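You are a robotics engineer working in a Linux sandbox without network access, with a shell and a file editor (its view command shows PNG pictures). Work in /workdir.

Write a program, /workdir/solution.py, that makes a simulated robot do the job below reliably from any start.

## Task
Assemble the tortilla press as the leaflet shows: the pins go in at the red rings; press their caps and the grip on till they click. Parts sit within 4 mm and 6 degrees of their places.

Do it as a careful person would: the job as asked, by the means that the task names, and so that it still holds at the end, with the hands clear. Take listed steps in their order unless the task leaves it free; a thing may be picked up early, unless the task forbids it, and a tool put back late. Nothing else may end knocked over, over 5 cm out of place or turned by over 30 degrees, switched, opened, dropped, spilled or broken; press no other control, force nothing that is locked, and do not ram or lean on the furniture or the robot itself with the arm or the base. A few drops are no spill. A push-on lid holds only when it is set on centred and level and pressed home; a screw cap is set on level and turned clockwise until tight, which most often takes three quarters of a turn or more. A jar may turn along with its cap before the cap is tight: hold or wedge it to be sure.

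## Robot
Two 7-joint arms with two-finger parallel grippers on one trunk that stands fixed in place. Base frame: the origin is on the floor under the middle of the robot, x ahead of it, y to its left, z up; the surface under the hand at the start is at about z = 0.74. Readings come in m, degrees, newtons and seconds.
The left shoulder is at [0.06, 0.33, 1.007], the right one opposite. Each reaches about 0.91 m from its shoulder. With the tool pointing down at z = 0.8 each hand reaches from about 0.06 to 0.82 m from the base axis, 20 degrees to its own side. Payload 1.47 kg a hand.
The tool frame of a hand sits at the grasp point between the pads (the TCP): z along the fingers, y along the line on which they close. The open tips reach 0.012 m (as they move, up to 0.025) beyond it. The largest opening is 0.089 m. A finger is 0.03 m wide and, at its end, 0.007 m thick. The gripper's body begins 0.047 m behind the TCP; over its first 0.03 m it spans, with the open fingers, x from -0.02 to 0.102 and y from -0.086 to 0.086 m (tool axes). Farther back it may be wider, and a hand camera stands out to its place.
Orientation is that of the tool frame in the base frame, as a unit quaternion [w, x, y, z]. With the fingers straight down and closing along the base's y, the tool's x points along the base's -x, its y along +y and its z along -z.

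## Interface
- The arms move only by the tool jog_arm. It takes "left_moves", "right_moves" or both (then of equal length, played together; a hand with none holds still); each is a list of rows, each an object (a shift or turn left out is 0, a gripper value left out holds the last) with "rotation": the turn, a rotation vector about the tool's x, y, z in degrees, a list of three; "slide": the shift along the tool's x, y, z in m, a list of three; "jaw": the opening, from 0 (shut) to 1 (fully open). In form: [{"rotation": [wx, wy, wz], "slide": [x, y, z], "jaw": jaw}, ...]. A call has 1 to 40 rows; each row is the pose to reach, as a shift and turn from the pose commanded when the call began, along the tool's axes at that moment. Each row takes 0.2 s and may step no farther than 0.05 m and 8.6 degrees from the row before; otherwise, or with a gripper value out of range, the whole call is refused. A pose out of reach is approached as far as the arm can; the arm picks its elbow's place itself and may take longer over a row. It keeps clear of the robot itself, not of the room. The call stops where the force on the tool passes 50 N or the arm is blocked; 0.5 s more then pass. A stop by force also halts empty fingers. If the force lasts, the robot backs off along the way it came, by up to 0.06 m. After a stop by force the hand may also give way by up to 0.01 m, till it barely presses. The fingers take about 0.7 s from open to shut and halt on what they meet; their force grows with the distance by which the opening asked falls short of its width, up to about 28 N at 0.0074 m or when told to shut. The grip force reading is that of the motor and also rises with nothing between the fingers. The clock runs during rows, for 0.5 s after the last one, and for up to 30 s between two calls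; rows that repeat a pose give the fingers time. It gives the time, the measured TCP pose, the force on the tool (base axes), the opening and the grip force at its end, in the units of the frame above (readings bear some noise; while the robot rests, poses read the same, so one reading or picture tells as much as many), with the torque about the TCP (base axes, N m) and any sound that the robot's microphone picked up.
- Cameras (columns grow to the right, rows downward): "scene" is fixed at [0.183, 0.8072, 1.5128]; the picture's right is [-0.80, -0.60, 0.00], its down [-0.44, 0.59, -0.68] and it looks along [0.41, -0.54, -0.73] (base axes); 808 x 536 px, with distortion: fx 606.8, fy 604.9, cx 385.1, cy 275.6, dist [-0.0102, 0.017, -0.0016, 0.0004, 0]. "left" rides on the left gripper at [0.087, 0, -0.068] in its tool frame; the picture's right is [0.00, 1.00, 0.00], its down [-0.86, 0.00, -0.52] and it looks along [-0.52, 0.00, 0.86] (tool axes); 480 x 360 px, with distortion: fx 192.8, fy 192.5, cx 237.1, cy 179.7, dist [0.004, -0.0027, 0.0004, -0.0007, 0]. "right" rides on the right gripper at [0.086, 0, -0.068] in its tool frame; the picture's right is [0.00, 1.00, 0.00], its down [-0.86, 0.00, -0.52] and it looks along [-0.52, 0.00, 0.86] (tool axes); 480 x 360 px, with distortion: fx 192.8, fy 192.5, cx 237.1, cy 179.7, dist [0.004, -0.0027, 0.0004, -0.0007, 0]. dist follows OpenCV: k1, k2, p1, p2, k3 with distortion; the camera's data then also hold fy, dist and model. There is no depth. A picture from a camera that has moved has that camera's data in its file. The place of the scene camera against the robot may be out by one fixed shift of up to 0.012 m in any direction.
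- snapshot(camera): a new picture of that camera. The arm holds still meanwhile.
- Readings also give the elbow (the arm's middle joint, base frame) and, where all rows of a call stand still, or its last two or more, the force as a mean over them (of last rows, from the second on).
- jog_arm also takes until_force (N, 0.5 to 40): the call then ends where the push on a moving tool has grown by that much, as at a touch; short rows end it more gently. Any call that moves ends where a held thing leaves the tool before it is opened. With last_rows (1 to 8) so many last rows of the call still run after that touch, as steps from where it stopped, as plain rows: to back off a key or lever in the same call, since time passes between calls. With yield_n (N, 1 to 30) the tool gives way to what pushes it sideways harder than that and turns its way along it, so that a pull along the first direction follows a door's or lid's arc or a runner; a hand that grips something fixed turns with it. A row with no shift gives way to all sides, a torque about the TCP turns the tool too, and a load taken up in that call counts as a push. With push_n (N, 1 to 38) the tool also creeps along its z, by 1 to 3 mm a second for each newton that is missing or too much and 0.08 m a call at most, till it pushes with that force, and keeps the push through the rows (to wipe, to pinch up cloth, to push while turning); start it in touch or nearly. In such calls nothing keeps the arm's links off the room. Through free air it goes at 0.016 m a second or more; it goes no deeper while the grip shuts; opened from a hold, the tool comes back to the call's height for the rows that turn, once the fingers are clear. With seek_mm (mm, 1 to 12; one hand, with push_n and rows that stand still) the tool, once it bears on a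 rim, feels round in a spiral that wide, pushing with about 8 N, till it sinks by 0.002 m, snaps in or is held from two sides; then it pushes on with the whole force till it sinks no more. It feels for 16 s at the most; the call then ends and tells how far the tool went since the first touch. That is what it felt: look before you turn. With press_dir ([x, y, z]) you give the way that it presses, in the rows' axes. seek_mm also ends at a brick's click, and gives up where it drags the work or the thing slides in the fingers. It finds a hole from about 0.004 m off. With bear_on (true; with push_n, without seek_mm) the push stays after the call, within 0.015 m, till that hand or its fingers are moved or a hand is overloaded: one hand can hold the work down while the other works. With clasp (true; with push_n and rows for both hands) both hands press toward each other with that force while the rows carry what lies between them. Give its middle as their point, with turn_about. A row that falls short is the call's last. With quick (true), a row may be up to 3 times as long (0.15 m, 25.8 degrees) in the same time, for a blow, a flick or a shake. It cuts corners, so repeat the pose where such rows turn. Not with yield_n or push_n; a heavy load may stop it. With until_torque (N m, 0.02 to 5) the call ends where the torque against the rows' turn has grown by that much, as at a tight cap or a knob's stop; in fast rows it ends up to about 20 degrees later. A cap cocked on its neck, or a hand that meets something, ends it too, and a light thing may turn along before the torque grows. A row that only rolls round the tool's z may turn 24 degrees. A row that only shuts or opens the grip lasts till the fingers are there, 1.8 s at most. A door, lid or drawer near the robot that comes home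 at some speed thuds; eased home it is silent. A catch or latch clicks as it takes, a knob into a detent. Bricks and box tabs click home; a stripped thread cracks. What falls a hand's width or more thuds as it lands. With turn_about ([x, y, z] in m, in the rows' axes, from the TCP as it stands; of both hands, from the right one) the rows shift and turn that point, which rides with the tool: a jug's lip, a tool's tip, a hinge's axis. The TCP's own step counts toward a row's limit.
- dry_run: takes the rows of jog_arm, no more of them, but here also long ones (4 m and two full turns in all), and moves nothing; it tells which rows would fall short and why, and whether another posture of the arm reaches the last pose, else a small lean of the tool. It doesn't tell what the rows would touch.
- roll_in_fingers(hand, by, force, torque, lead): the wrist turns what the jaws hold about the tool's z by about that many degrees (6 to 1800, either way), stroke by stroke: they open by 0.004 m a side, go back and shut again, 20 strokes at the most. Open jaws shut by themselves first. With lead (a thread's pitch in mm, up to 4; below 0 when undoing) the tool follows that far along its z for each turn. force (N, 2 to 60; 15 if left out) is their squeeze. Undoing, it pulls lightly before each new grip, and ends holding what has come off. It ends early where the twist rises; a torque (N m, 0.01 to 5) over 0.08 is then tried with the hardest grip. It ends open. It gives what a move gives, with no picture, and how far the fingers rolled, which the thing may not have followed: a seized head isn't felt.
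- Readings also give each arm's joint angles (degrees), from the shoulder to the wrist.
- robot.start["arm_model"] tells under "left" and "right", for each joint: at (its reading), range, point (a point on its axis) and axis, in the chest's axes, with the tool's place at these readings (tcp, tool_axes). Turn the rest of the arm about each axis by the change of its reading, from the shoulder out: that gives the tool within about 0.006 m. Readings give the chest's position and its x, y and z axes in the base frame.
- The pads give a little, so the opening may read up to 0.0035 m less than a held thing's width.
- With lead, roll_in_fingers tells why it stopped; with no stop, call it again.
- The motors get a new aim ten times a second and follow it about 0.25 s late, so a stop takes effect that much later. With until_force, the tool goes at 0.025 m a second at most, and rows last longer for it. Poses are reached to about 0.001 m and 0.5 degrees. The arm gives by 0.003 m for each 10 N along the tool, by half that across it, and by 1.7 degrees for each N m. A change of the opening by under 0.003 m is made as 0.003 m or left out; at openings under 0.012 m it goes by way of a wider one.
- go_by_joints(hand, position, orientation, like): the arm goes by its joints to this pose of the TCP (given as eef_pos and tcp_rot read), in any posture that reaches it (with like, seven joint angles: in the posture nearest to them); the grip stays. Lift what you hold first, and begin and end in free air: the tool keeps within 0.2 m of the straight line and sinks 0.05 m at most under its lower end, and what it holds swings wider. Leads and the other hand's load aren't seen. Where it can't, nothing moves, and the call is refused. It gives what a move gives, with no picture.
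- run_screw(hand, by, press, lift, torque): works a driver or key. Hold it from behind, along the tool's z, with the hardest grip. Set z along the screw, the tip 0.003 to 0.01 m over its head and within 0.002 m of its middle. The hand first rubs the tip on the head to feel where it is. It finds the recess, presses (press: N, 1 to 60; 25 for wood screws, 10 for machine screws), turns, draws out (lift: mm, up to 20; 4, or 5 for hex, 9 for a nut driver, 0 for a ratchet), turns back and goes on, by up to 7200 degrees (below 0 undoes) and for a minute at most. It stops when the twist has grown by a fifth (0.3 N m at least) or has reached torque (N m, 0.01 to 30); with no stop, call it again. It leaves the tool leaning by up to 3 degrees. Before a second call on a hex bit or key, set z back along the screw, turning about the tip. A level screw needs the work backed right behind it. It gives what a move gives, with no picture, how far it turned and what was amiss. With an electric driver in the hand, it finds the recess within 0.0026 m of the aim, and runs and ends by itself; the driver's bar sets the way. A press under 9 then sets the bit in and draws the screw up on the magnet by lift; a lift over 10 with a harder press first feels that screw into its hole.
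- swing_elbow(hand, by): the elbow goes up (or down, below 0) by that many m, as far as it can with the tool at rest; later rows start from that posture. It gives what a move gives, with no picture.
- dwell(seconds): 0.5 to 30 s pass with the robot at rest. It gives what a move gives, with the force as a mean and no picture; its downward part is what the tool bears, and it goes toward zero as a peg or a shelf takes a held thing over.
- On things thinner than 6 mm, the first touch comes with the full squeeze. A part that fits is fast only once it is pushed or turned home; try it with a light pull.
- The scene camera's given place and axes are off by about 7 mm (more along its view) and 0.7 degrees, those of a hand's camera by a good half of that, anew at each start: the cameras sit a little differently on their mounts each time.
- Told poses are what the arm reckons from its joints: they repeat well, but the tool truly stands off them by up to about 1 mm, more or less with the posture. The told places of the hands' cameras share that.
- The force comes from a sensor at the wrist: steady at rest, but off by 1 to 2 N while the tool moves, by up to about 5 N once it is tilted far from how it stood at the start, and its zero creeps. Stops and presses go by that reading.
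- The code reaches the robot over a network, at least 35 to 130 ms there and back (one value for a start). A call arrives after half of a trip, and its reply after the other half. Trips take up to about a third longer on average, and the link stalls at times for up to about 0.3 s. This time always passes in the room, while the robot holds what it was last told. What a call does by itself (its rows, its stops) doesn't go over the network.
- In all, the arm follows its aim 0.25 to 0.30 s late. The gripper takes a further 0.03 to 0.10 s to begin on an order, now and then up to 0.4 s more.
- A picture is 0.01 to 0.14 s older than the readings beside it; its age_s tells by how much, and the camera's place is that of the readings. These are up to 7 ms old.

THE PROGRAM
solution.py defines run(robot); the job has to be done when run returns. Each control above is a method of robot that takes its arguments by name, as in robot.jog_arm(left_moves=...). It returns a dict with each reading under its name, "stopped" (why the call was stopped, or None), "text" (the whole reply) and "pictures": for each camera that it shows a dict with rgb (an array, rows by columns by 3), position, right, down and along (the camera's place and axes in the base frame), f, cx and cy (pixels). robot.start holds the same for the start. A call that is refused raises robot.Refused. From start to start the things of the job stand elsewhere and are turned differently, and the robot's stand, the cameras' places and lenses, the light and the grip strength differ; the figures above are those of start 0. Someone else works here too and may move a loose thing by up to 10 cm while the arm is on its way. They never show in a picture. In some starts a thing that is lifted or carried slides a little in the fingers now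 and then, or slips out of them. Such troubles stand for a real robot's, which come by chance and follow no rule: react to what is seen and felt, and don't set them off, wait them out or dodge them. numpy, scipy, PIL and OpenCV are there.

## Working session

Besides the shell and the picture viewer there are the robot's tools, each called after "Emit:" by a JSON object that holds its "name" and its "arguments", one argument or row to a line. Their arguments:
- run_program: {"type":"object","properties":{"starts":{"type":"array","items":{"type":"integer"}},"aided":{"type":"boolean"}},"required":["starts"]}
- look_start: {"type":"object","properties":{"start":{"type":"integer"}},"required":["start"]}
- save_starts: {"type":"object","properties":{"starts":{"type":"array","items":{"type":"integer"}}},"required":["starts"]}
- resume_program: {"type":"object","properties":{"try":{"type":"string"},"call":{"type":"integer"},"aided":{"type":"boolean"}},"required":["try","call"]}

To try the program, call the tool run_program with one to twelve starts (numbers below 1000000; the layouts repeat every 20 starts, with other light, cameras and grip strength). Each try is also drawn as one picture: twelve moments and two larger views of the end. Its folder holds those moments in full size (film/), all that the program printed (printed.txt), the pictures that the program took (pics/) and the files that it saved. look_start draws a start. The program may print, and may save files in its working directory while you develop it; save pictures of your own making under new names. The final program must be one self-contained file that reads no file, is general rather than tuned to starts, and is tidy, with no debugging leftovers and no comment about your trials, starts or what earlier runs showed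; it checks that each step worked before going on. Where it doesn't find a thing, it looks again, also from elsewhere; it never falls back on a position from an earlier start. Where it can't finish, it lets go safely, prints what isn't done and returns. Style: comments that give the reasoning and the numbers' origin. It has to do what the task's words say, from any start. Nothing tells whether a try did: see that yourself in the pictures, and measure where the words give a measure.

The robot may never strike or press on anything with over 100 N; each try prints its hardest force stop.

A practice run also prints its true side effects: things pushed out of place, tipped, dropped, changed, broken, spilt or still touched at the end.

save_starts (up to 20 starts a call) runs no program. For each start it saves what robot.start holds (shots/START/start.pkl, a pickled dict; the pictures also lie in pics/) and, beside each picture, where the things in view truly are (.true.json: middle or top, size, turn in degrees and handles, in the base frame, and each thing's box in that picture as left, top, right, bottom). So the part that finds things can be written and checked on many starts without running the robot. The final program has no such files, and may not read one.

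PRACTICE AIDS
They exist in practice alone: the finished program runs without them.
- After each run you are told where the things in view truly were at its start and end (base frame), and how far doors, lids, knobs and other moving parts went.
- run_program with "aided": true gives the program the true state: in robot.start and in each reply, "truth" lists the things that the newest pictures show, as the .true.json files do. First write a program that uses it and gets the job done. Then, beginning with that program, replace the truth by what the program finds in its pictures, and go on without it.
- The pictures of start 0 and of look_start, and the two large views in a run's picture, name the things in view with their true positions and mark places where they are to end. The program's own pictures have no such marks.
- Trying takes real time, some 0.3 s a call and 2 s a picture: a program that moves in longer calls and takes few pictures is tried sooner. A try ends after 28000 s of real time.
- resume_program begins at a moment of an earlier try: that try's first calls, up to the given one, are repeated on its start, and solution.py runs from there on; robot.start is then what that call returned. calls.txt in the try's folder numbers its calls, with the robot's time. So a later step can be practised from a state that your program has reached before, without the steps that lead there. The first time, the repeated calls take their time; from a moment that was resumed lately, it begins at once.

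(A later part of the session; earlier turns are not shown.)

```bash
cd /workdir && cat src/f_planner.py
```

```text
# ---------------------------------------------------------------------------------------- planning

SPARE, RELEASE = 9 * MM, 5 * MM  # the jaws open this much wider than a part, to take it and to leave it
MARGIN = 1.5 * MM  # the least clearance: the told poses and the fits are each good to about 1 mm
HALF_HOVER, HOVER = frame(z=-20 * MM), frame(z=-45 * MM)  # the latter has the grasp point in mid-picture
CRUISE = BENCH + 0.135  # what travels stays 24 mm over the tall posts, wherever they may have been put


class Seat:
    """A part's place in the press: `home` in the frame of the `anchor`, the part that takes it.

    stops:    the distances from home, in mm, at which the part halts for a look on its way in
    nearly:   from how far short of home the fingertips can push it the rest of the way
    landmark: for a part that goes in level, the thing that it meets first
    faces:    its outer face and, for a push fit, the one that the other hand must back, each as
              (part, pose in the press frame with x pointing inward, half its height)
    """

    def __init__(self, name, part, anchor, home, stops, nearly=3, landmark=None, faces=()):
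        self.name, self.part, self.anchor, self.home = name, part, anchor, home
        self.stops, self.nearly, self.landmark, self.faces = np.array(stops) * MM, nearly * MM, landmark, faces
        self.axial, self.snaps, self.clicked = landmark is not None, len(faces) == 2, False
        self.lead_in = self.nearly + 17 * MM  # where the fingertips start
        self.tries, self.checked = 0, False

    @property
    def done(self):
        """A push fit clicks only at home; for the rest, 3 mm leave a margin to the task's 4."""
        return self.clicked if self.snaps else self.misfit()[0] < 3 * MM

    @property
    def way(self):
        return (self.anchor.pose @ self.home)[:3, 0] if self.axial else -UP

    def target(self, short=0.0):
        """The part's pose `short` of home; a round part keeps the roll that it has."""
        pose = self.anchor.pose @ self.home
        if self.axial:
            turn = inv(pose) @ self.part.pose
            pose = pose @ frame(roll=np.degrees(np.arctan2(turn[2, 1] - turn[1, 2], turn[1, 1] + turn[2, 2])))
        return shifted(pose, -short * self.way)

    def misfit(self):
        """How far the part is short of home, how far it is off its line, and by what angle."""
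        short = (self.target()[:3, 3] - self.part.pose[:3, 3]) @ self.way
        return (short, *apart(self.target(short), self.part.pose))


class Goal:
    """Where a part is to go: a stack of equally good poses, and the straight run into them.

    sight: a point in the part's frame that the hand's camera must see
    props: the poses, with their costs, in which the other hand could back the push
    """

    def __init__(self, poses, run_in, sight=None, props=None):
        self.poses, self.run_in, self.sight, self.props = poses, run_in, sight, props


@lru_cache(maxsize=None)
def grasps_of(kind):
    """All directions from which a kind of part can be pinched, 15 degrees apart.

    Returns a typical tool pose for each, and for each the width and the poses and costs of its
    offsets: along the faces, and with the fingertips up to 12 mm past their middle, or a little short.
    """
    typical, options = [], []
    for pinch, tilt, flip in itertools.product(kind.pinches, range(0, 360, 15), (0, 180)):
        turn, tip = frame(pitch=tilt) @ frame(yaw=flip), tip_reach(pinch.width)
        offsets = box(pinch.slides, (0,), range(-6, 13, 2))
        poses = shifted(np.tile(turn, (len(offsets), 1, 1)),
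                        offsets * (1, 0, 0) + (offsets[:, 2:] - tip) * turn[:3, 2])
        face = carry(inv(poses), pinch.face)
        covered = ((np.abs(face[..., 0]) < PAD_HALF_WIDTH * MM) & (face[..., 2] < tip)).mean(1)
        covered = np.minimum(covered / pinch.most_covered, 1)
        costs = 3 * (1 - covered) ** 2 + 10 * np.abs(face[..., 0].mean(1)) + 15 * (12 * MM - offsets[:, 2])
        typical.append(pinch.pose @ turn @ frame(z=6 * MM - tip))
        options.append((pinch.width, pinch.pose @ poses, np.where(covered > 0.35, costs, np.inf)))
    return np.array(typical), options


@lru_cache(maxsize=None)
def fingertip_poses(half_height):
    """Poses of the shut hand that bear on an upright face at the origin and push along x, and costs.

    Leaning forward, the front edge of the tips meets the middle of the face. Leaning back, the
    fingers hook over its upper edge, which is less sure but reaches farther.
    """
    poses, costs = [], []
    for tilt, roll, flip in itertools.product((-30, -15, 15, 30, 45), range(-45, 46, 15), (1, -1)):
        contact, overlap = (0, 0) if tilt > 0 else (half_height * MM, (half_height + 4) * MM)
        poses.append(frame(roll=roll) @ frame(z=contact, pitch=-tilt) @ FINGERS_DOWN
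                     @ frame(PAD_HALF_WIDTH * MM, 0, overlap - tip_reach(0), yaw=90 - 90 * flip))
        costs.append(0.4 * (tilt < 0) + 0.2 * (flip < 0))
    return np.array(poses), np.array(costs)


def tightness(gaps):
    """A cost for small clearances."""
    return np.where(gaps < MARGIN, np.inf, 0.6 * ramp(gaps, 6 * MM, MARGIN) ** 2)


def crowding(hand, tools, other_tools):
    """A cost for how near the two arms come to each other, and for crossing them."""
    points, others = limb(hand, tools), limb(OTHER[hand], other_tools)
    least = norm(points[..., None, :] - others[..., None, :, :], axis=-1).min((-2, -1))
    crossed = ramp(SIDE[hand] * (others[..., 2, 1] - points[..., 2, 1]), -0.03, 0.1)
    # The links touch when these points are 0.127 m apart.
    return np.where(least < 0.145, np.inf, 2 * ramp(least, 0.25, 0.135) ** 2 + 2 * crossed)


def reaching_over(way):
    """A cost for each hand that pushes this way: an arm from the far side leaves the other no room to watch."""
    return np.array([1.5 * max(0, side * way[1]) for side in SIDE.values()])


class Planner:
    """Chooses hands, grasps and places. Costs are near 0 for what is easy, and 1 or more for what is hard."""

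    def __init__(self, world, arms):
        self.world, self.arms = world, arms
        self.first_station = None

    def effort(self, hand, tools):
        """The strain of working at these poses, and of coming down to them from the cruising height."""
        costs = np.full(tools.shape[:-2], np.inf)
        steep = tools[..., 2, 2] < -0.5
        above = tools[steep] @ HOVER
        above[:, 2, 3] = np.maximum(above[:, 2, 3], CRUISE + 0.03)
        costs[steep] = np.maximum(self.arms.strain(hand, tools[steep]), self.arms.strain(hand, above))
        return costs

    def props(self, seat, face):
        """The clear poses in which shut fingertips can bear on a face of a push fit, and their costs."""
        _, pose, half_height = face
        pose = self.world.base.pose @ pose
        poses, costs = fingertip_poses(half_height)
        obstacles = self.world.obstacles(*(part for part, _, _ in seat.faces))
        gaps = [min(gap(hand_shape(0), pose @ frame(-back) @ tips, obstacles, 0.01) for back in (0, seat.lead_in))
                for tips in poses]
        return pose @ poses, costs + tightness(np.array(gaps))

    def prop_costs(self, hand, props, other_tools):
        poses, costs = props
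        return costs + self.effort(hand, poses) + crowding(hand, poses, other_tools[..., None, :, :])

    def tip_costs(self, front, back=None):
        """A table over the hand at the front face, its poses there, and the other hand's at the back."""
        costs = np.array([front[1] + self.effort(hand, front[0]) for hand in SIDE])
        if back is None:
            return costs
        return costs[..., None] + [self.prop_costs(OTHER[hand], back, front[0]) for hand in SIDE]

    def goal_for(self, seat):
        home, run_in = seat.anchor.pose @ seat.home, -seat.way * seat.stops[0]
        if not seat.axial:
            return Goal(home[None], run_in)
        # A pin or a cap may lie on any of its eight flats, so every roll about its axis is tried.
        poses = np.array([home @ frame(roll=roll) for roll in range(0, 360, 15)])
        ahead = np.array([seat.part.shape.high[0] + 10 * MM, 0, 0])
        return Goal(poses, run_in, ahead, self.props(seat, seat.faces[1]) if seat.snaps else None)

    def goal_costs(self, goal, grasps):
        """A table over hands, the goal's poses and the grasps."""
        tools = goal.poses[:, None] @ grasps
        costs = np.array([np.maximum(self.effort(hand, tools), self.effort(hand, shifted(tools, goal.run_in)))
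                          for hand in SIDE])
        costs += reaching_over(-unit(goal.run_in))[:, None, None]
        if goal.sight is not None:
            _, down, along = carry(inv(grasps @ TOLD_MOUNT), goal.sight[None])[:, 0].T
            costs[..., (down > 0.6 * along) | (down < -0.75 * along)] = np.inf
        if goal.props is not None:
            for table, hand in zip(costs, SIDE):
                able = np.isfinite(table)
                table[able] += self.prop_costs(OTHER[hand], goal.props, tools[able]).min(-1, initial=np.inf)
        return costs

    def transfer(self, part, start, goal, limit=np.inf):
        """The best way to take a part from `start` to a goal: its cost, and (hand, grasp, width, end).

        A part that is already held keeps its hand and grasp.
        """
        obstacles = self.world.obstacles(part, *self.world.riders(part, start))
        if part.hand:
            typical, options = part.grasp[None], [(part.width, part.grasp[None], np.zeros(1))]
            taking = np.array([[0 if hand == part.hand else np.inf] for hand in SIDE])
        else:
            typical, options = grasps_of(part.kind)
            taking = np.array([self.effort(hand, start @ typical) for hand in SIDE])

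        def best_offset(side, end, direction):
            width, grasps, costs = options[direction]
            end = goal.poses[end]
            # The hand is tested shut on its run in, and open on its ways to the part and from it.
            # To let go it needs no margin, since a light touch does no harm then.
            tests = [(hand_shape(width), shifted(end, share * goal.run_in), np.eye(4), obstacles)
                     for share in (0, 0.5, 1)]
            for pose, spare in [(end, RELEASE - 2 * MARGIN)] + [(start, SPARE)] * (not part.hand):
                around = obstacles + [(rider.shape, at) for rider, at in self.world.riders(part, pose).items()]
                tests += [(hand_shape(width + spare), pose, back, around) for back in (np.eye(4), HALF_HOVER, HOVER)]
            tests.append((hand_shape(width + 14 * MM), np.eye(4), np.eye(4), [(part.shape, np.eye(4))]))
            hoped = np.where(np.isfinite(costs), 0.0, np.inf)
            for shape, pose, back, things in tests:
                able = np.isfinite(hoped)
                hoped[able] = np.maximum(hoped[able], tightness(corner_gaps(shape, pose @ grasps[able] @ back, things)))

            def exactly(k):
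                least = min(gap(shape, pose @ grasps[k] @ back, things, 0.006) for shape, pose, back, things in tests)
                return tightness(least) - hoped[k], (list(SIDE)[side], grasps[k], width, end)

            return cheapest(costs + hoped, exactly, slack=0.2)

        return cheapest(taking[:, None] + self.goal_costs(goal, typical), best_offset, limit, slack=0.6)

    def free_poses(self, part, tilt=0.0):
        """Poses in which a part can be laid on bare bench, with room for the fingers round it."""
        lying = frame(pitch=tilt) @ part.kind.outlines[0][0][0]
        height = BENCH - carry(lying, part.shape.corners)[:, 2].min()
        poses = np.array([frame(0, 0, height, yaw) @ lying for yaw in range(0, 360, 30)])
        places = PLAN[::12, ::12][self.world.bare[::12, ::12] > 0.03]
        poses = np.vstack([shifted(poses, (x, y, 0)) for x, y in places] or [poses[:0]])
        points = carry(poses, np.vstack([part.shape.corners, part.kind.inside]))
        free = (read_plan(self.world.inland, points) > 0.04) & (read_plan(self.world.bare, points) > 0.01)
        poses, things = poses[free.all(1)], self.world.things(part)
        poses = poses[corner_gaps(part.shape, poses, things, 0.03) >= 0.03]
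        # A long part could still lie right across a small one.
        edges = np.vstack([carry(pose, shape.points[::4]) for shape, pose in things])
        return poses[part.shape.near(carry(inv(poses), edges), 0.03).min(-1) >= 0.03]

    def into_open(self, part):
        """A transfer to a free place near by, or None.

        The hand cannot lean far enough to lay an upended part flat: tipped 12 degrees past its balance, it falls over.
        """
        length, _, height = part.shape.high - part.shape.low
        toppling = part.upended and not part.hand
        stages = self.free_poses(part, toppling * np.sign(part.pose[2, 0]) * (12 - heading(np.array([height, length]))))
        stages = stages[np.argsort(norm(stages[:, :3, 3] - part.pose[:3, 3], axis=1))[:360]]
        if part in self.world.caps:
            stages = np.vstack([stages @ frame(roll=roll) for roll in (0, 45, 90, 135)])
        return self.transfer(part, part.pose, Goal(stages, 0.03 * UP))[1]

    def first_leg(self, part, goal):
        """The transfer to make now, or None if the part is hemmed in, and whether it ends at the goal.

        A stop on the bench lets the other hand take over, or the same one take the part another way.
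        """
        if part.upended:
            return self.into_open(part), False
        direct, plan = self.transfer(part, part.pose, goal)
        detour = 1.5  # the cost put on handling a part twice
        if direct > detour + 1.5 and (goal.sight is not None or plan is None):
            typical, stages = grasps_of(part.kind)[0], self.free_poses(part)
            there = np.array([self.effort(hand, stages[:, None] @ typical) for hand in SIDE])
            taking = np.array([self.effort(hand, part.pose @ typical) for hand in SIDE])
            legs = [(there + ends[:, None]).min((0, 2)) for ends in (taking, self.goal_costs(goal, typical).min(1))]
            tried = itertools.count()

            def both_legs(k):
                if next(tried) > 25:
                    return np.inf, None
                first, leg = self.transfer(part, part.pose, Goal(stages[k][None], 0.03 * UP), legs[0][k] + 2)
                second, onward = self.transfer(part, stages[k], goal, legs[1][k] + 2)
                return (first + second - legs[0][k] - legs[1][k] if leg and onward else np.inf), leg

            way = norm(stages[:, :3, 3] - part.pose[:3, 3], axis=1)
            leg = cheapest(legs[0] + legs[1] + way + detour, both_legs, direct - 0.6, slack=1.5)[1]
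            if leg:
                return leg, False
        if plan:
            return plan, True
        if gap(part.shape, part.pose, self.world.things(part)) > 0.025:
            raise Setback(f"there is no way to bring the {part.name} to its place")
        return self.into_open(part), False

    def way_out(self, part):
        """How shut fingertips can slide a hemmed-in part into the open: (hand, pose on its top, shift), or None."""
        things = self.world.things(part) + self.world.room[1:]
        corners = carry(part.pose, part.shape.corners)

        def room(shift):
            on_bench = read_plan(self.world.inland, corners + shift).min() > 0.02
            return on_bench * sum(gap(part.shape, shifted(part.pose, share * shift), things) for share in (0.3, 1))

        shift = max([0.04 * frame(yaw=way)[:3, 0] for way in range(0, 360, 30)], key=room)
        if room(shift) < room(0) + 0.005 or corners[:, 2].min() > BENCH + 0.005:
            return None
        top = (*(part.pose @ part.kind.pinches[0].pose)[:2, 3], corners[:, 2].max() + tip_reach(0))
        tools = np.array([tool_at(top, spin) for spin in range(0, 360, 30)])

        def clear(side, k):
            least = min(gap(hand_shape(0), shifted(tools[k], share * shift), things) for share in (0, 0.5, 1))
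            return tightness(least), (list(SIDE)[side], tools[k], shift)

        return cheapest(np.array([self.effort(hand, tools) for hand in SIDE]), clear)[1]

    def step_effort(self, base, seat):
        """How hard it is, with the base at that pose, to hold a pin at home, or both ends of a push fit."""
        def props(face):
            tips, costs = fingertip_poses(face[2])
            tools = base @ face[1] @ tips
            return tools, np.where(corner_gaps(hand_shape(0), tools, self.world.room[1:]) < 0.01, np.inf, costs)

        if seat.snaps:
            return self.tip_costs(*map(props, seat.faces)).min()
        # The hand leans 15 degrees so as to see the pin's tip; rolled by over 30 it would foul the lid.
        home = base @ seat.home
        tools = np.array([home @ frame(roll=roll) @ frame(-0.012, pitch=-15) @ FINGERS_DOWN for roll in (-30, 0, 30)])
        return (self.tip_costs((tools, 0)).min(1) + reaching_over(home[:3, 0])).min()

    def better_station(self, seats, bearable):
        """A transfer that slides the base to where the hands can work on it, or None if it does well enough."""
        world, base = self.world, self.world.base
        efforts = [self.step_effort(base.pose, seat) for seat in seats]
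        if max(efforts) < bearable:
            return None
        self.first_station = base.pose if self.first_station is None else self.first_station
        steps = (-90, -60, -40, -20, 0, 20, 40, 60, 90)
        poses = np.array([shifted(base.pose @ frame(yaw=yaw), shift) for shift in box(steps, steps, (0,))
                          for yaw in range(-20, 21, 10)])
        others = world.things(base, *world.mounted) + world.room[1:]
        poses = poses[(read_plan(world.inland, carry(poses, base.shape.corners)) > 0.015).all(1)
                      & (corner_gaps(base.shape, poses, others, 0.012) >= 0.012)]
        # If at all possible, the base stays within 50 mm and 30 degrees of where it was found.
        distance, angle = np.transpose([apart(self.first_station, pose) for pose in poses] or np.zeros((0, 2)))
        costs = 10 * distance + angle / 40 + 3 * ramp(distance, 0.04, 0.055) + 3 * ramp(angle, 20, 30)

        def outcome(k):
            effort = sum(self.step_effort(poses[k], seat) for seat in seats)
            if effort + costs[k] > sum(efforts) - 0.5:
                return np.inf, None
            if min(gap(base.shape, between(base.pose, poses[k], share), others) for share in (0.5, 1)) < 0.01:
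                return np.inf, None
            plan = self.transfer(base, base.pose, Goal(poses[k][None], np.zeros(3)))[1]
            return (effort if plan else np.inf), plan

        return cheapest(costs, outcome, sum(efforts), slack=0.3 * len(seats))[1]
```

```bash
cd /workdir && cat src/g_handler.py
```

```text
# ---------------------------------------------------------------------------------------- handling

# The force reading is off by up to 2 N in motion, and the base starts to slide at 4 to 7 N.
TOUCH, BUMP = 4.0, 10.0


class Handler:
    """Looks, moves and handles parts, and keeps the world up to date with all of it."""

    def __init__(self, robot):
        self.robot, self.arms, self.world = robot, Arms(robot), World()
        self.planner = Planner(self.world, self.arms)
        self.cameras = {hand: Camera() for hand in SIDE}
        self.latest = {hand: self.view_of(hand, robot.start) for hand in SIDE}
        self.busy = set()  # hands that must stay where they are while the other one moves
        self.sweeps = 0

    def held(self, hand):
        return next((part for part in self.world.parts if part.hand == hand), None)

    def body(self, hand):
        return hand_shape(self.arms.opening[hand]), self.arms.tool[hand]

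    def view_of(self, hand, reply):
        return View(reply["pictures"][hand], self.cameras[hand], self.arms.opening[hand], self.body(OTHER[hand]))

    def look(self, hand):
        view = self.latest[hand] = self.view_of(hand, self.robot.snapshot(camera=hand))
        self.arms.tool[hand] = view.tool
        self.track()
        return view

    def track(self):
        """Carry the held parts along with the hands, and notice when the jaws have closed on nothing."""
        for hand in SIDE:
            part = self.held(hand)
            if part:
                self.world.put(part, self.arms.tool[hand] @ inv(part.grasp))
                if self.arms.opening[hand] < part.width - 6 * MM:
                    part.hand = None
                    if part is not self.world.base:
                        part.pose, part.fallen = None, True
                    raise Setback(f"the {part.name} slipped out of the fingers")

    def feel(self, hand, waypoints, force, opening=None, pace=0.02):
        """Move until the force has grown by so much. Returns whether the move was cut short."""
        stopped = self.arms.follow(hand, waypoints, opening, pace, until_force=force)
        self.track()
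        return stopped is not None

    def creep(self, hand, waypoints, opening=None):
        """Move among the things, where nothing should be touched."""
        if self.feel(hand, waypoints, BUMP, opening):
            self.arms.failed[hand].append(waypoints[-1])
            raise Setback(f"the {hand} hand met something on its way")

    def clearance(self, hand, tool, opening):
        """The least gap that the hand and its load would have at a pose."""
        part = self.held(hand)
        obstacles = self.world.obstacles(part) + [self.body(OTHER[hand])]
        least = gap(hand_shape(opening), tool, obstacles)
        return min(least, gap(part.shape, tool @ inv(part.grasp), obstacles)) if part else least

    def aloft(self, hand, tool):
        """A pose raised until the hand and its load are at the cruising height."""
        part, corners = self.held(hand), hand_shape(self.arms.opening[hand]).corners
        if part:
            corners = np.vstack([corners, carry(inv(part.grasp), part.shape.corners)])
        return shifted(tool, UP * max(0, CRUISE - carry(tool, corners)[:, 2].min()))

    def route(self, hand, goal, opening, onward):
        """A clear way at the cruising height to above the goal: direct, higher, or nearer the robot."""
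        start, top = self.arms.tool[hand], self.aloft(hand, goal)
        least = min(0.015, *(self.clearance(hand, end, opening) - MM for end in (start, top)))
        back = unit((shoulder(hand) - (start + top)[:3, 3] / 2) * (1, 1, 0))
        for inward, upward in ((0, 0), (0.05, 0.02), (0.1, 0.05), (0.18, 0.08)):
            detour = inward * back + upward * UP
            path = [self.aloft(hand, pose) for pose in
                    self.arms.arc(hand, shifted(start, detour), shifted(top, detour))] + [top]
            if (all(self.clearance(hand, pose, opening) > least for pose in path)
                    and self.arms.reaches(hand, path + [goal, *onward])):
                return path
        return None

    def travel(self, hand, goal, opening=None, onward=()):
        """Go up, across and down to a pose from which the `onward` ones are in reach."""
        if OTHER[hand] not in self.busy:
            try:
                self.park(OTHER[hand])
            except Setback:  # perhaps this arm is in the other's way
                self.park(hand)
                self.park(OTHER[hand])
        self.fly(hand, goal, opening, onward)

    def fly(self, hand, goal, opening=None, onward=()):
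        distance, angle = apart(self.arms.tool[hand], goal)
        if distance > 0.03 or angle > 15:
            self.straight(hand, self.aloft(hand, self.arms.tool[hand]))
            widest = max(self.arms.opening[hand], opening or 0)
            path = self.route(hand, goal, widest, onward)
            if path is None:
                self.arms.raise_elbow(hand)
                path = self.route(hand, goal, widest, onward)
            if path is None:
                self.arms.failed[hand] += list(onward) or [goal]
                raise Setback(f"the {hand} arm finds no way to where it is needed")
            stopped = self.arms.follow(hand, path, opening)
            self.track()
            if stopped:
                raise Setback(f"the {hand} arm was stopped on its way")
        self.straight(hand, goal, opening)

    def straight(self, hand, goal, opening=None):
        distance, angle = apart(self.arms.tool[hand], goal)
        if distance > 2 * MM or angle > 1 or (opening is not None and abs(opening - self.arms.opening[hand]) > 4 * MM):
            self.creep(hand, [goal], opening)

    def park(self, hand):
        """Take a hand out of the way, to its own side, with its last joint in mid-range."""
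        spot = tool_at((0.4, 0.52 * SIDE[hand], 1.0), 130 * SIDE[hand])
        if apart(self.arms.tool[hand], spot)[0] > 0.02:
            self.fly(hand, spot)
            self.arms.reset_posture(hand)

    def observe(self, points, distance, rays, coming=()):
        """Picture some points with a free hand: if possible from that far and along one of the `rays`.

        The hand also keeps clear of the poses to which the other one is `coming`.
        """
        hands = [hand for hand in SIDE if hand not in self.busy and not self.held(hand)]
        leans = [(0, 0)] + [size * frame(yaw=way)[:2, 0] for size in (20, 40) for way in range(0, 360, 45)]
        turns = np.array([tool_at((0, 0, 0), spin, lean) for spin in range(0, 360, 30) for lean in leans])
        # The points may come in mid-picture, or 20 degrees above or below it.
        aims = [carry(TOLD_MOUNT, distance * scale * unit(np.array([0, down, 1])))
                for scale in (1, 1.3, 1.7) for down in (-0.36, 0, 0.36)]
        tools = np.vstack([shifted(turns, points.mean(0) - turns[:, :3, :3] @ aim) for aim in aims])
        sights = points.mean(0) - (tools @ TOLD_MOUNT)[:, :3, 3]
        costs = 8 * (1 - (unit(sights) @ unit(np.array(rays)).T).max(1)) + 2 * (norm(sights, axis=1) / distance - 1)
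        costs = np.tile(costs, (len(hands), 1))
        for table, hand in zip(costs, hands):
            table += self.planner.effort(hand, tools) + norm(tools[:, :3, 3] - self.arms.tool[hand][:3, 3], axis=1)
            table += np.abs(posture(hand, tools)[1] - self.arms.roll[hand]) / 400
            if OTHER[hand] not in hands:
                table += 3 * np.max([crowding(hand, tools, pose) for pose in (self.arms.tool[OTHER[hand]], *coming)], 0)

        def outlook(side, k):
            hand = hands[side]
            fixed = [] if OTHER[hand] in hands else [self.body(OTHER[hand])]
            if gap(hand_shape(OPEN), tools[k], self.world.obstacles() + fixed) < 0.025:
                return np.inf, None
            shown = self.latest[hand].moved(tools[k], fixed).shows(points, self.world.things()).mean()
            return 3 * (1 - shown), (hand, tools[k])

        choice = cheapest(costs, outlook)[1]
        if choice is None:
            raise Setback("there is no place to look from")
        self.travel(*choice, OPEN)
        return self.look(choice[0])

    def inspect(self, part, ray=-UP):
        """A picture that a part fills well, of the sides that face upward."""
        points = part.shape.points[part.shape.rank < 120 / len(part.shape.rank)]
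        size = norm(part.shape.high - part.shape.low)
        return self.observe(carry(part.pose, points) + 3 * MM * UP, 0.14 + 0.35 * size, [ray])

    def sweep(self):
        """Picture the bench from three sides with each free hand, from 0.28 m above it.

        Each time the hands stand elsewhere, a little higher and turned another way.
        """
        views, (aside, rise, turn) = [], np.multiply((0.06, 0.03, -35), (0, 1, -1, 0.5)[self.sweeps % 4])
        self.sweeps += 1
        for hand, stops in (("left", ((0.62, 0.38, 90), (0.60, 0.30, 180), (0.58, 0.25, 270))),
                            ("right", ((0.62, -0.1, -90), (0.64, -0.1, -180), (0.58, -0.03, -270)))):
            for x, y, spin in stops if hand not in self.busy and not self.held(hand) else ():
                tools = [tool_at((x - back, y + aside * SIDE[hand], 0.95 + abs(rise)), spin + turn * SIDE[hand])
                         for back in (0, 0.05, 0.1, 0.15)]
                tool = next((t for t in tools if gap(hand_shape(OPEN), t, self.world.room) > 0.02), tools[-1])
                with contextlib.suppress(Setback):  # a view that cannot be had is left out
                    self.travel(hand, tool, OPEN)
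                    views.append(self.look(hand))
        return views

    def survey(self):
        """Learn the cameras' offsets and colours, the room, and where the parts lie."""
        world, views = self.world, list(self.latest.values())
        for view in views:
            learn_wood([view])
        world.map_room(views)
        views += self.sweep()
        for camera in self.cameras.values():
            calibrate_on_fingers([view for view in views if view.camera is camera])
            learn_wood([view for view in views if view.camera is camera])
        world.map_room(views)
        # Until the cameras are calibrated their views disagree, so each part is first fitted in one.
        calibrate_on_parts([part for part in world.parts[:4] if world.search(part, views, 1)], views)
        world.take_stock(views)
        calibrate_on_parts([part for part in world.parts[:6] if part.pose is not None], views)

    def hunt(self, part):
        """Look for a part round its last place, from two sides, and then all over the bench."""
        views, ray = [], -UP
        if part.last_place is not None:
            around = rod([(10, 200)], 12, axis=2) + (*part.last_place, BENCH)
            for _ in range(2):
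                with contextlib.suppress(Setback):
                    views.append(self.observe(around, 0.27, [ray]))
                    # Views from two sides agree only on a part that lies as it should.
                    if self.world.recognise(part, views[-1:] if part.fallen else views):
                        return True
                    ray = unit(views[-1].eye - around.mean(0)) * (1, 1, 0) - UP
        views += self.sweep()
        return self.world.recognise(part, views) or (part.fallen and self.world.search(part, views, 1))

    def locate(self, part):
        """Find a part again, and if it fell, see from three sides how it has come to lie."""
        found = self.hunt(part)
        if found and part.fallen:
            views = [self.inspect(part)]
            self.world.search(part, views)
            views += [self.inspect(part, ray) for ray in ((0.6, 0.6, -1), (0.6, -0.6, -1))]
            found = self.world.fit_fallen(part, views) > FAIR
        if not found:
            part.pose = None if part is not self.world.base else part.pose
            raise Setback(f"the {part.name} is not to be found")

    def find_front(self, part):
        """Look at a part until its nose shows or, from low down, its bore.

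        If neither does, the front is the end that the looks taken together speak for.
        """
        evidence = 0
        for look in range(4 if part in self.world.caps else 2):
            ahead = part.pose[:3, 0]
            view = self.inspect(part, -UP if part.kind.nose else -ahead * (1, 1, 0) - 0.7 * UP)
            fit, pose, turned, signs = self.world.front_signs(part, view)
            if not fit and not look:
                self.locate(part)
                raise Setback(f"the {part.name} is not where it was")
            if not fit:
                break
            evidence = signs + abs(evidence) * (pose[:3, 0] @ ahead)
            self.world.put(part, pose if evidence > 0 else turned)
            if (abs(signs) if part.kind.nose else signs) > PLAIN:
                break
        part.front_known = True

    def pick(self, part, hand, grasp, width):
        """Hover over a part, measure it afresh, and take it."""
        planned = part.pose
        self.travel(hand, planned @ grasp @ HOVER, width + SPARE, [planned @ grasp])
        if not self.world.recognise(part, [self.look(hand)]):
            self.arms.failed[hand].append(planned @ grasp)  # perhaps it is only hard to see from here
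            self.locate(part)
            raise Setback(f"the {part.name} was not where it had been")
        distance, angle = apart(planned, part.pose)
        if distance > 0.008 or angle > 12:
            raise Setback(f"the {part.name} has moved")
        part.front_known = True
        self.creep(hand, [part.pose @ grasp @ HOVER, part.pose @ grasp])
        self.arms.set_jaw(hand, 0)
        # The reading may be up to 3.5 mm under the width.
        if not -5 * MM < self.arms.opening[hand] - width < 2.5 * MM:
            self.let_go(hand, width)
            raise Setback(f"the fingers missed the {part.name}")
        # The pads centre and square the part; only what lies in their plane stays as it was.
        slip = untwist(inv(grasp) @ inv(part.pose) @ self.arms.tool[hand]) * (1, 0, 1, 0, 1, 0)
        part.hand, part.grasp, part.width, part.origin = hand, grasp @ twist(slip), width, part.pose
        part.fallen = False
        self.track()

    def let_go(self, hand, width):
        part = self.held(hand)
        if part:
            part.hand = None
        self.arms.set_jaw(hand, max(width, self.arms.opening[hand]) + RELEASE)
        self.feel(hand, [self.arms.tool[hand] @ HOVER], BUMP)

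    def check_hold(self, part, view):
        """Measure how a part sits in the fingers: as it was taken, unless it has plainly slid."""
        tool = self.arms.tool[part.hand]
        told = 0.2 if view.camera is self.cameras[part.hand] else 1.5  # the two arms disagree a little
        droop = 7 if part in self.world.pins else 0.7  # only a pin is held far from its centre of mass
        firm, loose = (spread(part.pose, tool @ frame(z=0.015), (slide, told, slide), (told / 3, turn, told / 3))
                       for slide, turn in ((1.5, droop), (8, 12)))
        fit, pose = self.world.refit(part, part.pose, [view], firm, loose)
        if fit > FAIR:
            part.pose, part.grasp = pose, inv(pose) @ tool

    def lay_down(self, part, pose):
        hand = part.hand
        self.travel(hand, shifted(pose, 0.03 * UP) @ part.grasp, onward=[pose @ part.grasp])
        self.check_hold(part, self.look(hand))
        self.feel(hand, [shifted(pose, rise * UP) @ part.grasp for rise in (0.03, 0)], TOUCH)
        if part.pose[2, 3] > pose[2, 3] + 8 * MM:
            self.world.bare[norm(PLAN - pose[:2, 3], axis=2) < 0.08] = 0
            raise Setback(f"something lies where the {part.name} was to be put down")
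        self.let_go(hand, part.width)
        self.world.put(part, pose)
        if abs(pose[2, 0]) > 0.3:  # it was set down on an edge, to fall over
            part.pose, part.fallen = None, True

    def drag_clear(self, part):
        """Slide a part away from what keeps the fingers from its sides; the pads grip better than the bench."""
        plan = self.planner.way_out(part)
        if plan is None:
            raise Setback(f"there is no way to take the {part.name}")
        hand, tool, shift = plan
        self.travel(hand, tool @ HOVER, 0, [tool, shifted(tool, shift)])
        self.feel(hand, [shifted(tool, -3 * MM * UP)], TOUCH, pace=0.004)
        self.arms.follow(hand, [shifted(self.arms.tool[hand], shift)], pace=0.004, push_n=TOUCH)
        self.feel(hand, [self.arms.tool[hand] @ HOVER], BUMP)
        part.pose, part.fallen = None, True

    def put_aside(self, part):
        """Lay a held part on bare bench, or else back where it came from."""
        plan = self.planner.into_open(part)
        self.lay_down(part, plan[3] if plan else part.origin)

    def fetch(self, part, goal):
        """Get a part into a hand, held so that it can go on to the goal. Returns its pose there."""
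        for _ in range(4):
            if part.hand:
                plan = self.planner.transfer(part, part.pose, goal)[1] if part.front_known else None
                if plan:
                    return plan[3]
                self.put_aside(part)
            if part.pose is None:
                self.locate(part)
            if not (part.front_known or part.upended):
                self.find_front(part)
            plan, final = self.planner.first_leg(part, goal)
            if plan is None:
                self.drag_clear(part)
                continue
            self.pick(part, *plan[:3])
            if final:
                return plan[3]
            self.lay_down(part, plan[3])
        raise Setback(f"the {part.name} cannot be taken the right way")
```

```bash
cd /workdir && cat src/h_job.py
```

```text
# --------------------------------------------------------------------------------------------- job

ATTEMPTS = 8  # for each step
SLIDE = 6.0  # enough for a pin's cone to centre itself, and too little to slide the base and lid
HARDEST_PUSH = 36.0  # push fits take up to 30 N
# Where a part is blocked although it looks lined up, it is tried this far to each side.
NUDGES = np.array([(0, 0), (1.5, 0), (-1.5, 0), (0, 1.5), (0, -1.5)]) * MM


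def leaflet_steps(world):
    """The seats of the parts, in the order in which the leaflet has them filled."""
    base, lever = world.base, world.lever
    lever_home = frame(0, (LEVER_BORE[0] - LEVER_HOLE[0]) * MM, (LEVER_BORE[1] - LEVER_HOLE[1]) * MM)
    # The grip is aimed 1 mm high: the lever can rise to meet it, but not sink.
    grip_home = frame(0, (LEVER_HALF + GRIP_HALF) * MM, (LEVER_HOLE[1] + 1) * MM, yaw=-90)

    def hinge(name, pin, cap, bore):
        # The pin's head ends against the post with the red ring; the cap goes on its far end.
        home = frame((POST_OUTER + HEAD_HALF) * MM, bore[0] * MM, bore[1] * MM, yaw=180)
        cap_home = home @ frame((PIN_END - CAP_DEPTH + CAP_HALF) * MM, yaw=180)
        faces = (cap, cap_home @ frame(cap.shape.low[0]), 9), (pin, home @ frame(-HEAD_HALF * MM), 10.5)
        ring, post = (Part("landmark", kind) for kind in landmark_kinds(bore))
        # The tip meets the first post 99 mm short of home, the part between the posts at 75 mm
        # and the second post at 38 mm; it halts just past each. The cap meets the tip at 13 mm.
        return [Seat(f"{name} pin", pin, base, home, (122, 88, 64, 28, 0), 34, ring, faces[1:]),
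                Seat(f"{name} pin's cap", cap, base, cap_home, (24, 0), 6, post, faces)]

    faces = ((world.grip, lever_home @ grip_home @ frame(-GRIP_HALF * MM), 8.5),
             (lever, lever_home @ frame(0, -LEVER_HALF * MM, LEVER_HOLE[1] * MM, yaw=90), 13))
    # The lid and the lever first halt just over the tall posts. The grip meets its peg at 29 mm.
    return [Seat("lid", world.lid, base, frame(z=LID_SEAT * MM), (92, 48, -1)),
            *hinge("lid's", world.pins[0], world.caps[0], LID_BORE),
            Seat("lever", lever, base, lever_home, (46, 6, -1)),
            *hinge("lever's", world.pins[1], world.caps[1], LEVER_BORE),
            Seat("grip", world.grip, lever, grip_home, (42, 0), 8, lever, faces)]


class Assembly(Handler):
    """Works through the leaflet's steps, and checks each one."""

    def __init__(self, robot):
        super().__init__(robot)
        self.seats = leaflet_steps(self.world)
        self.base_lost = False

    def seat_of(self, part):
        return next(seat for seat in self.seats if seat.part is part)

    def measure_base(self, view):
        """Measure the base as this arm sees it: a little tilt takes up the error of the arm's told pose."""
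        world, base = self.world, self.world.base
        level = frame(*base.pose[:2, 3], BENCH, heading(base.pose[:, 0]))
        firm = spread(level, view.tool, (1.2,) * 3, (0.3,) * 3)
        fit, pose = world.refit(base, level, [view], firm, on_level(level))
        if fit > FAIR:
            world.put(base, pose)
        elif not world.search(base, [view]):
            self.base_lost = True
            raise Setback("the base is not where it was")

    def measure_seated(self, seat, view, unsure=False):
        """Measure a part that was left in its seat. Returns whether it is to be seen there."""
        guess = seat.target(max(0, seat.misfit()[0]) * seat.axial)
        if seat.axial:
            firm, loose = (spread(guess, guess, (along, 1, 1), (20, 0.7, 0.7)) for along in (2.5, 14))
        else:
            hinge = guess @ frame(y=(LID_HOLE if seat.part is self.world.lid else LEVER_HOLE)[0] * MM)
            firm = spread(guess, hinge, (2, 2, 0.5), (0.3, 0.2, 2.5))
            loose = spread(guess, guess, (6, 6, 6), (4, 4, 4))
        fit, pose = self.world.refit(seat.part, guess, [view], firm, loose if unsure else firm)
        if fit > FAIR:
            self.world.put(seat.part, pose)
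        return fit > FAIR

    def station_base(self, seat):
        """Slide the base by one of its posts, if the arms could hardly do the remaining steps where it is."""
        base, remaining = self.world.base, [s for s in self.seats if s.axial and not s.checked]
        plan = self.planner.better_station(remaining, 1.6 if seat.tries < 3 else 0.8)
        if plan:
            hand, grasp, width, end = plan
            self.pick(base, hand, grasp, width)
            self.feel(hand, [end @ base.grasp], 20)
            self.let_go(hand, width)
            self.measure_base(self.inspect(base))

    def watch(self, seat):
        """Put the free hand where it sees the press, and the lid or lever from the side; returns its view."""
        part, base = seat.part, self.world.base
        points = [carry(thing.pose, thing.shape.corners) for thing in (base, seat.anchor if seat.axial else part)]
        rays = [base.pose[:3, :3] @ (x, y, -1.3) for x in (-1, 1) for y in (-0.7, 0, 0.7)] + [-UP] * seat.axial
        return self.observe(np.vstack(points) + 3 * MM * UP, 0.28, rays, [seat.target() @ part.grasp])

    def sight(self, seat, view):
        """Measure the press in the watching hand's view, and the held part too if it is a big one."""
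        self.measure_base(view)
        if seat.anchor is not self.world.base:
            self.measure_seated(self.seat_of(seat.anchor), view)
        if not seat.axial:
            self.check_hold(seat.part, view)
        _, off, angle = seat.misfit()
        if off > 0.015 or angle > 20:
            raise Setback(f"the {seat.name} is far off its line")

    def line_up(self, seat):
        """Look along a held part at its seat. Returns by how much this arm sees the seat elsewhere.

        With both in one picture, the errors of the arms' told poses drop out.
        """
        part, landmark, expected = seat.part, seat.landmark, seat.anchor.pose
        view = self.look(part.hand)
        self.check_hold(part, view)
        height = 1.5 if seat.anchor is self.world.base else 0.2  # the lever's outline tells little of its height
        errors = spread(expected, expected @ seat.home, (0.7, 2.5, height), (0.2,) * 3)
        others = self.world.things(seat.anchor)
        pose = fit_pose(landmark, expected, errors, [view], others)
        point = carry(seat.target(seat.stops[0]), part.shape.high * (1, 0, 0))
        seen = agreement(landmark, pose, [view], others) > FAIR
        return seen * (carry(pose @ inv(expected), point) - point)

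    def advance(self, seat, offset, stop, force):
        """Bring a held part onto its line, `offset` aside, and along it to a stop. Returns how far it got."""
        part = seat.part
        poses = [shifted(seat.target(short), offset) @ part.grasp for short in (seat.misfit()[0], stop)]
        self.feel(part.hand, poses, force, pace=0.003)
        return seat.misfit()[0]

    def draw_back(self, seat, short):
        """Draw a held part straight back, until it is that far short of home."""
        hand = seat.part.hand
        self.feel(hand, [shifted(self.arms.tool[hand], (seat.misfit()[0] - short) * seat.way)], 20)

    def nudges(self, seat):
        axes = (seat.anchor.pose @ seat.home)[:3, :3].T
        return iter(NUDGES @ axes[[2, 1] if seat.axial else [0, 1]])

    def guide(self, seat):
        """Move a held part home from stop to stop; where it is blocked, back off and try a little aside."""
        hand, nudges = seat.part.hand, self.nudges(seat)
        nudge, offset = next(nudges), np.zeros(3)
        for _ in range(15):
            short = seat.misfit()[0]
            if seat.axial and short > seat.stops[0] - 5 * MM:
                offset = self.line_up(seat)
            stop = next((stop for stop in seat.stops if stop < short - 6 * MM), seat.stops[-1])
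            short = self.advance(seat, offset + nudge, stop, SLIDE if seat.axial else TOUCH)
            # A pin that is through both posts binds only because the hand holds it so stiffly.
            if short < seat.nearly and stop == seat.stops[-1]:
                return
            # The look also tells whether the part has only pushed the base ahead of it.
            self.sight(seat, self.look(OTHER[hand]))
            short = seat.misfit()[0]
            if short > max(stop + 3 * MM, seat.nearly):
                nudge = next(nudges, None)
                if nudge is None:
                    break
                outside = seat.axial and short > seat.stops[1] + 5 * MM
                self.draw_back(seat, seat.stops[0] if outside else short + 5 * MM)
        raise Setback(f"the {seat.name} does not go in")

    def prop(self, seat, hand, tool, way):
        """Bring a hand's shut fingertips along `way` up to a face. Returns the force reading in free air."""
        self.travel(hand, shifted(tool, -seat.lead_in * way), 0, [shifted(tool, 0.005 * way)])
        zero = self.arms.force[hand]
        self.feel(hand, [tool], TOUCH if seat.snaps else SLIDE, pace=0.004)
        self.busy.add(hand)
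        return zero

    def squeeze(self, seat, hand, homes, zeros):
        """Press a push fit between the hands, `hand` in front. Returns False if it is blocked at its mouth.

        `homes` are the hands' poses once it is home, and `zeros` their force readings in free air.
        Each arm yields like a spring of about 1.1 N/mm, so both lean in, the one that pushes less
        first: that way the press stays where it is.
        """
        arms, ways = self.arms, {hand: seat.way, OTHER[hand]: -seat.way}
        aims = {side: arms.tool[side][:3, 3] for side in SIDE}
        arms.clicked = blocked = False
        try:
            for _ in range(30):
                push = {side: (zeros[side] - arms.force[side]) @ ways[side] for side in SIDE}
                short = sum((homes[side] - arms.tool[side])[:3, 3] @ ways[side] for side in SIDE)
                # The part meets its peg 11 to 13 mm past the first stop; 6 mm farther it is surely on.
                blocked = min(push.values()) > 8 and short > seat.stops[0] - 18 * MM
                # Hands that close in too far have missed, or the part slides in the fingers.
                if arms.clicked or blocked or max(push.values()) > HARDEST_PUSH or short < -8 * MM:
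                    break
                shifts = {side: 3 * MM * (push[side] < push[OTHER[side]] + 3.5) * ways[side] for side in SIDE}
                aims = {side: aims[side] + shifts[side] for side in SIDE}
                arms.shift_both(shifts)
                self.track()
        finally:
            leaning = {side: (aims[side] - arms.tool[side][:3, 3]) @ ways[side] for side in SIDE}
            arms.shift_both({side: -(leaning[side] + MM) * ways[side] for side in SIDE})
        seat.clicked = arms.clicked
        self.track()
        return not blocked

    def press(self, seat):
        """Push a held cap or the grip on, against the other hand, until it clicks."""
        part, hand, other = seat.part, seat.part.hand, OTHER[seat.part.hand]
        offset, props = self.line_up(seat), self.planner.props(seat, seat.faces[1])
        costs = self.planner.prop_costs(other, props, seat.target() @ part.grasp)
        if not np.isfinite(costs.min()):
            self.arms.failed[hand].append(seat.target() @ part.grasp)
            raise Setback(f"the {other} hand cannot back the {seat.name}")
        tool = props[0][costs.argmin()]
        zeros = {other: self.prop(seat, other, tool, -seat.way), hand: self.arms.force[hand]}
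        for nudge in self.nudges(seat):
            self.advance(seat, offset + nudge, 0, TOUCH)
            if self.squeeze(seat, hand, {hand: seat.target() @ part.grasp, other: tool}, zeros):
                return
            self.draw_back(seat, seat.stops[0])
            offset = self.line_up(seat)
        part.front_known = False  # it may be the wrong way round
        raise Setback(f"the {seat.name} does not go on")

    def finish(self, seat):
        """Push a part that is nearly home the rest of the way with shut fingertips, a push fit from both ends."""
        props = [self.planner.props(seat, face) for face in seat.faces]
        costs = self.planner.tip_costs(*props)
        if not np.isfinite(costs.min()):
            self.world.mounted.remove(seat.part)
            raise Setback("the fingertips cannot get at it")
        side, *choices = np.unravel_index(costs.argmin(), costs.shape)
        hand = list(SIDE)[side]
        ways = {hand: seat.way, OTHER[hand]: -seat.way}
        homes = {side: poses[k] for side, (poses, _), k in zip(ways, props, choices)}
        zeros = {side: self.prop(seat, side, homes[side], ways[side]) for side in reversed(homes)}
        if seat.snaps:
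            self.squeeze(seat, hand, homes, zeros)
        self.world.put(seat.part, seat.target((homes[hand] - self.arms.tool[hand])[:3, 3] @ seat.way))
        for side in homes:
            self.stand_off(side, ways[side])

    def stand_off(self, hand, way):
        self.feel(hand, [shifted(self.arms.tool[hand], -0.02 * way)], BUMP)
        self.busy.discard(hand)

    def mount(self, seat):
        part = seat.part
        end = self.fetch(part, self.planner.goal_for(seat))
        hand = part.hand
        short, off, _ = seat.misfit()
        if off > 0.005 or short > seat.stops[0]:
            hover = shifted(end, -seat.stops[0] * seat.way)
            self.travel(hand, hover @ part.grasp, onward=[end @ part.grasp])
        self.busy = {hand}
        self.sight(seat, self.watch(seat))
        if seat.snaps:
            self.press(seat)
        else:
            self.guide(seat)
        self.world.mounted.append(part)
        self.let_go(hand, part.width)
        if seat.snaps:
            self.stand_off(OTHER[hand], -seat.way)
        self.busy = set()

    def examine(self, seat):
        """Look from up to three sides whether a part is home or nearly; if not, it counts as loose again."""
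        part, seen = seat.part, False
        for ray in ((0, 0, -1), (0.6, 0.6, -1), (-0.6, -0.6, -1)):
            view = self.inspect(part, self.world.base.pose[:3, :3] @ ray)
            self.measure_base(view)
            for earlier in self.seats[:self.seats.index(seat)]:
                if not earlier.axial:
                    self.measure_seated(earlier, view)
            seen |= self.measure_seated(seat, view, unsure=not seat.clicked)
            if part.kind.nose and self.world.front_signs(part, view)[3] < -PLAIN:
                part.front_known, seen = False, True
                break
            short, off, angle = seat.misfit()
            if seat.clicked or (seen and short < seat.nearly and off < 0.003 and angle < 4):
                return
        self.world.mounted.remove(part)
        part.pose, part.fallen = part.pose if seen else None, not seen
        raise Setback("it is not in its place")

    def recover(self, seat):
        """After a setback, draw both hands back from the press; a held part stays held."""
        self.busy = set()
        for hand in SIDE:
            tool = self.arms.tool[hand]
            if hand == seat.part.hand:
                short, off, _ = seat.misfit()
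                if off < 0.015 and short < seat.stops[0]:
                    self.draw_back(seat, seat.stops[0])
            elif self.held(hand):
                self.let_go(hand, self.held(hand).width)
            elif self.clearance(hand, tool, self.arms.opening[hand]) < 0.008:
                self.feel(hand, [tool @ HOVER], 20)

    def start_afresh(self, seat):
        """What fails again may have a hidden cause: drop the grasp, look at everything, and check the step before."""
        if seat.part.hand:
            self.put_aside(seat.part)
        self.world.take_stock(self.sweep())
        earlier = self.seats[self.seats.index(seat) - 1]
        if seat.part in self.world.pins and seat.part not in self.world.mounted and not self.base_lost:
            earlier.checked = False
            self.examine(earlier)
            # The pin's cone finds a hole from 2.7 mm off at the most.
            if abs((inv(earlier.target()) @ earlier.part.pose)[1, 3]) > 1.5 * MM:
                self.world.mounted.remove(earlier.part)
                raise Setback(f"the {earlier.name} has to be set right first")
            earlier.checked = True

    def attempt(self, seat):
        world = self.world
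        seat.tries += 1
        if seat.tries > 1:
            self.recover(seat)
        if seat.tries in (1, ATTEMPTS - 2):
            self.arms.failed = {hand: [] for hand in SIDE}
        if seat.tries % 3 == 0:
            self.start_afresh(seat)
        elif seat.tries == 1 and any(part.pose is None for part in world.parts):
            world.take_stock(self.sweep())  # a part that has not been found is an unknown obstacle
        if self.base_lost or world.base.pose is None:
            self.locate(world.base)
            self.base_lost = False
        if seat.part not in world.mounted:
            if not seat.part.hand:
                self.station_base(seat)
            self.mount(seat)
        self.examine(seat)
        if not seat.done:
            self.finish(seat)
            self.examine(seat)
        if not seat.done:
            raise Setback("it is not quite home")
        seat.checked = True

    def assemble(self):
        """Work on the first step that is not done, for as long as it has tries left. Returns whether all are."""
        while not all(seat.checked for seat in self.seats):
            seat = next(seat for seat in self.seats if not seat.checked)
            if seat.tries >= ATTEMPTS:
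                with contextlib.suppress(Setback, self.robot.Refused):
                    self.recover(seat)
                return False
            try:
                self.attempt(seat)
            except (Setback, self.robot.Refused) as setback:
                print(f"{seat.name}: {setback}")
        return True

    def skew(self):
        """Look how far the lid, the lever or the grip lies beside the base's centre line, at the worst."""
        world, view = self.world, self.inspect(self.world.lever)
        self.measure_base(view)
        parts = [part for part in (world.lid, world.lever, world.grip) if self.measure_seated(self.seat_of(part), view)]
        return max((abs((inv(world.base.pose) @ part.pose)[0, 3]) for part in parts), default=np.inf)

    def centre(self):
        """Shut the jaws on the lever and, 8 mm deep, on the lid's rib under it, which is just as wide."""
        world, width = self.world, self.world.lever.kind.pinches[0].width
        height = (LID_SEAT + RIB_TOP - 8) * MM
        grasps = np.array([frame(0, y * MM, height, roll=lean) @ tool_at((0, 0, tip_reach(width)), spin)
                           for y in (25, 10, 40) for lean in range(-20, 21, 10) for spin in (90, -90)])
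        costs = np.array([self.planner.effort(hand, world.base.pose @ grasps) for hand in SIDE])

        def room(side, k):
            gaps = [gap(hand_shape(width + 20 * MM), world.base.pose @ grasps[k] @ back, world.obstacles(), 0.006)
                    for back in (np.eye(4), HOVER)]
            return tightness(min(gaps)), (list(SIDE)[side], grasps[k])

        choice = cheapest(costs, room)[1]
        if choice is None:
            raise Setback("the fingers cannot get at the lever")
        hand, grasp = choice
        self.travel(hand, world.base.pose @ grasp @ HOVER, width + 20 * MM, [world.base.pose @ grasp])
        self.measure_base(self.look(hand))
        self.creep(hand, [world.base.pose @ grasp @ HOVER, world.base.pose @ grasp])
        self.arms.set_jaw(hand, 0)
        self.let_go(hand, width + 5 * MM)

    def straighten(self):
        """The lid and the lever have play on their pins. Centre them if need be; returns whether they are."""
        skew = np.inf
        for number in range(3):
            try:
                skew = self.skew()
                if skew < 2 * MM or number == 2:
                    break
                self.centre()
            except (Setback, self.robot.Refused) as setback:
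                print(f"straightening: {setback}")
        return skew < 4 * MM

    def leave(self):
        """Put down what is still held, and take both hands clear."""
        self.busy = set()
        for hand in SIDE:
            part = self.held(hand)
            if part:
                with contextlib.suppress(Setback, self.robot.Refused):
                    self.put_aside(part)
            if self.held(hand):
                with contextlib.suppress(Setback, self.robot.Refused):
                    self.feel(hand, [shifted(self.arms.tool[hand], -0.3 * UP)], TOUCH)
                    self.let_go(hand, part.width)
        for hand in (*SIDE, *SIDE):  # one arm may at first be in the other's way
            with contextlib.suppress(Setback, self.robot.Refused):
                self.park(hand)


def run(robot):
    job = Assembly(robot)
    straight = False
    try:
        job.survey()
        straight = job.assemble() and job.straighten()
    except (Setback, robot.Refused) as setback:
        print(setback)
    job.leave()
    left = [seat.name for seat in job.seats if not seat.checked] or ["centring the lid and the lever"]
    print("The press is assembled." if straight else "Not done: " + ", ".join(left))
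```

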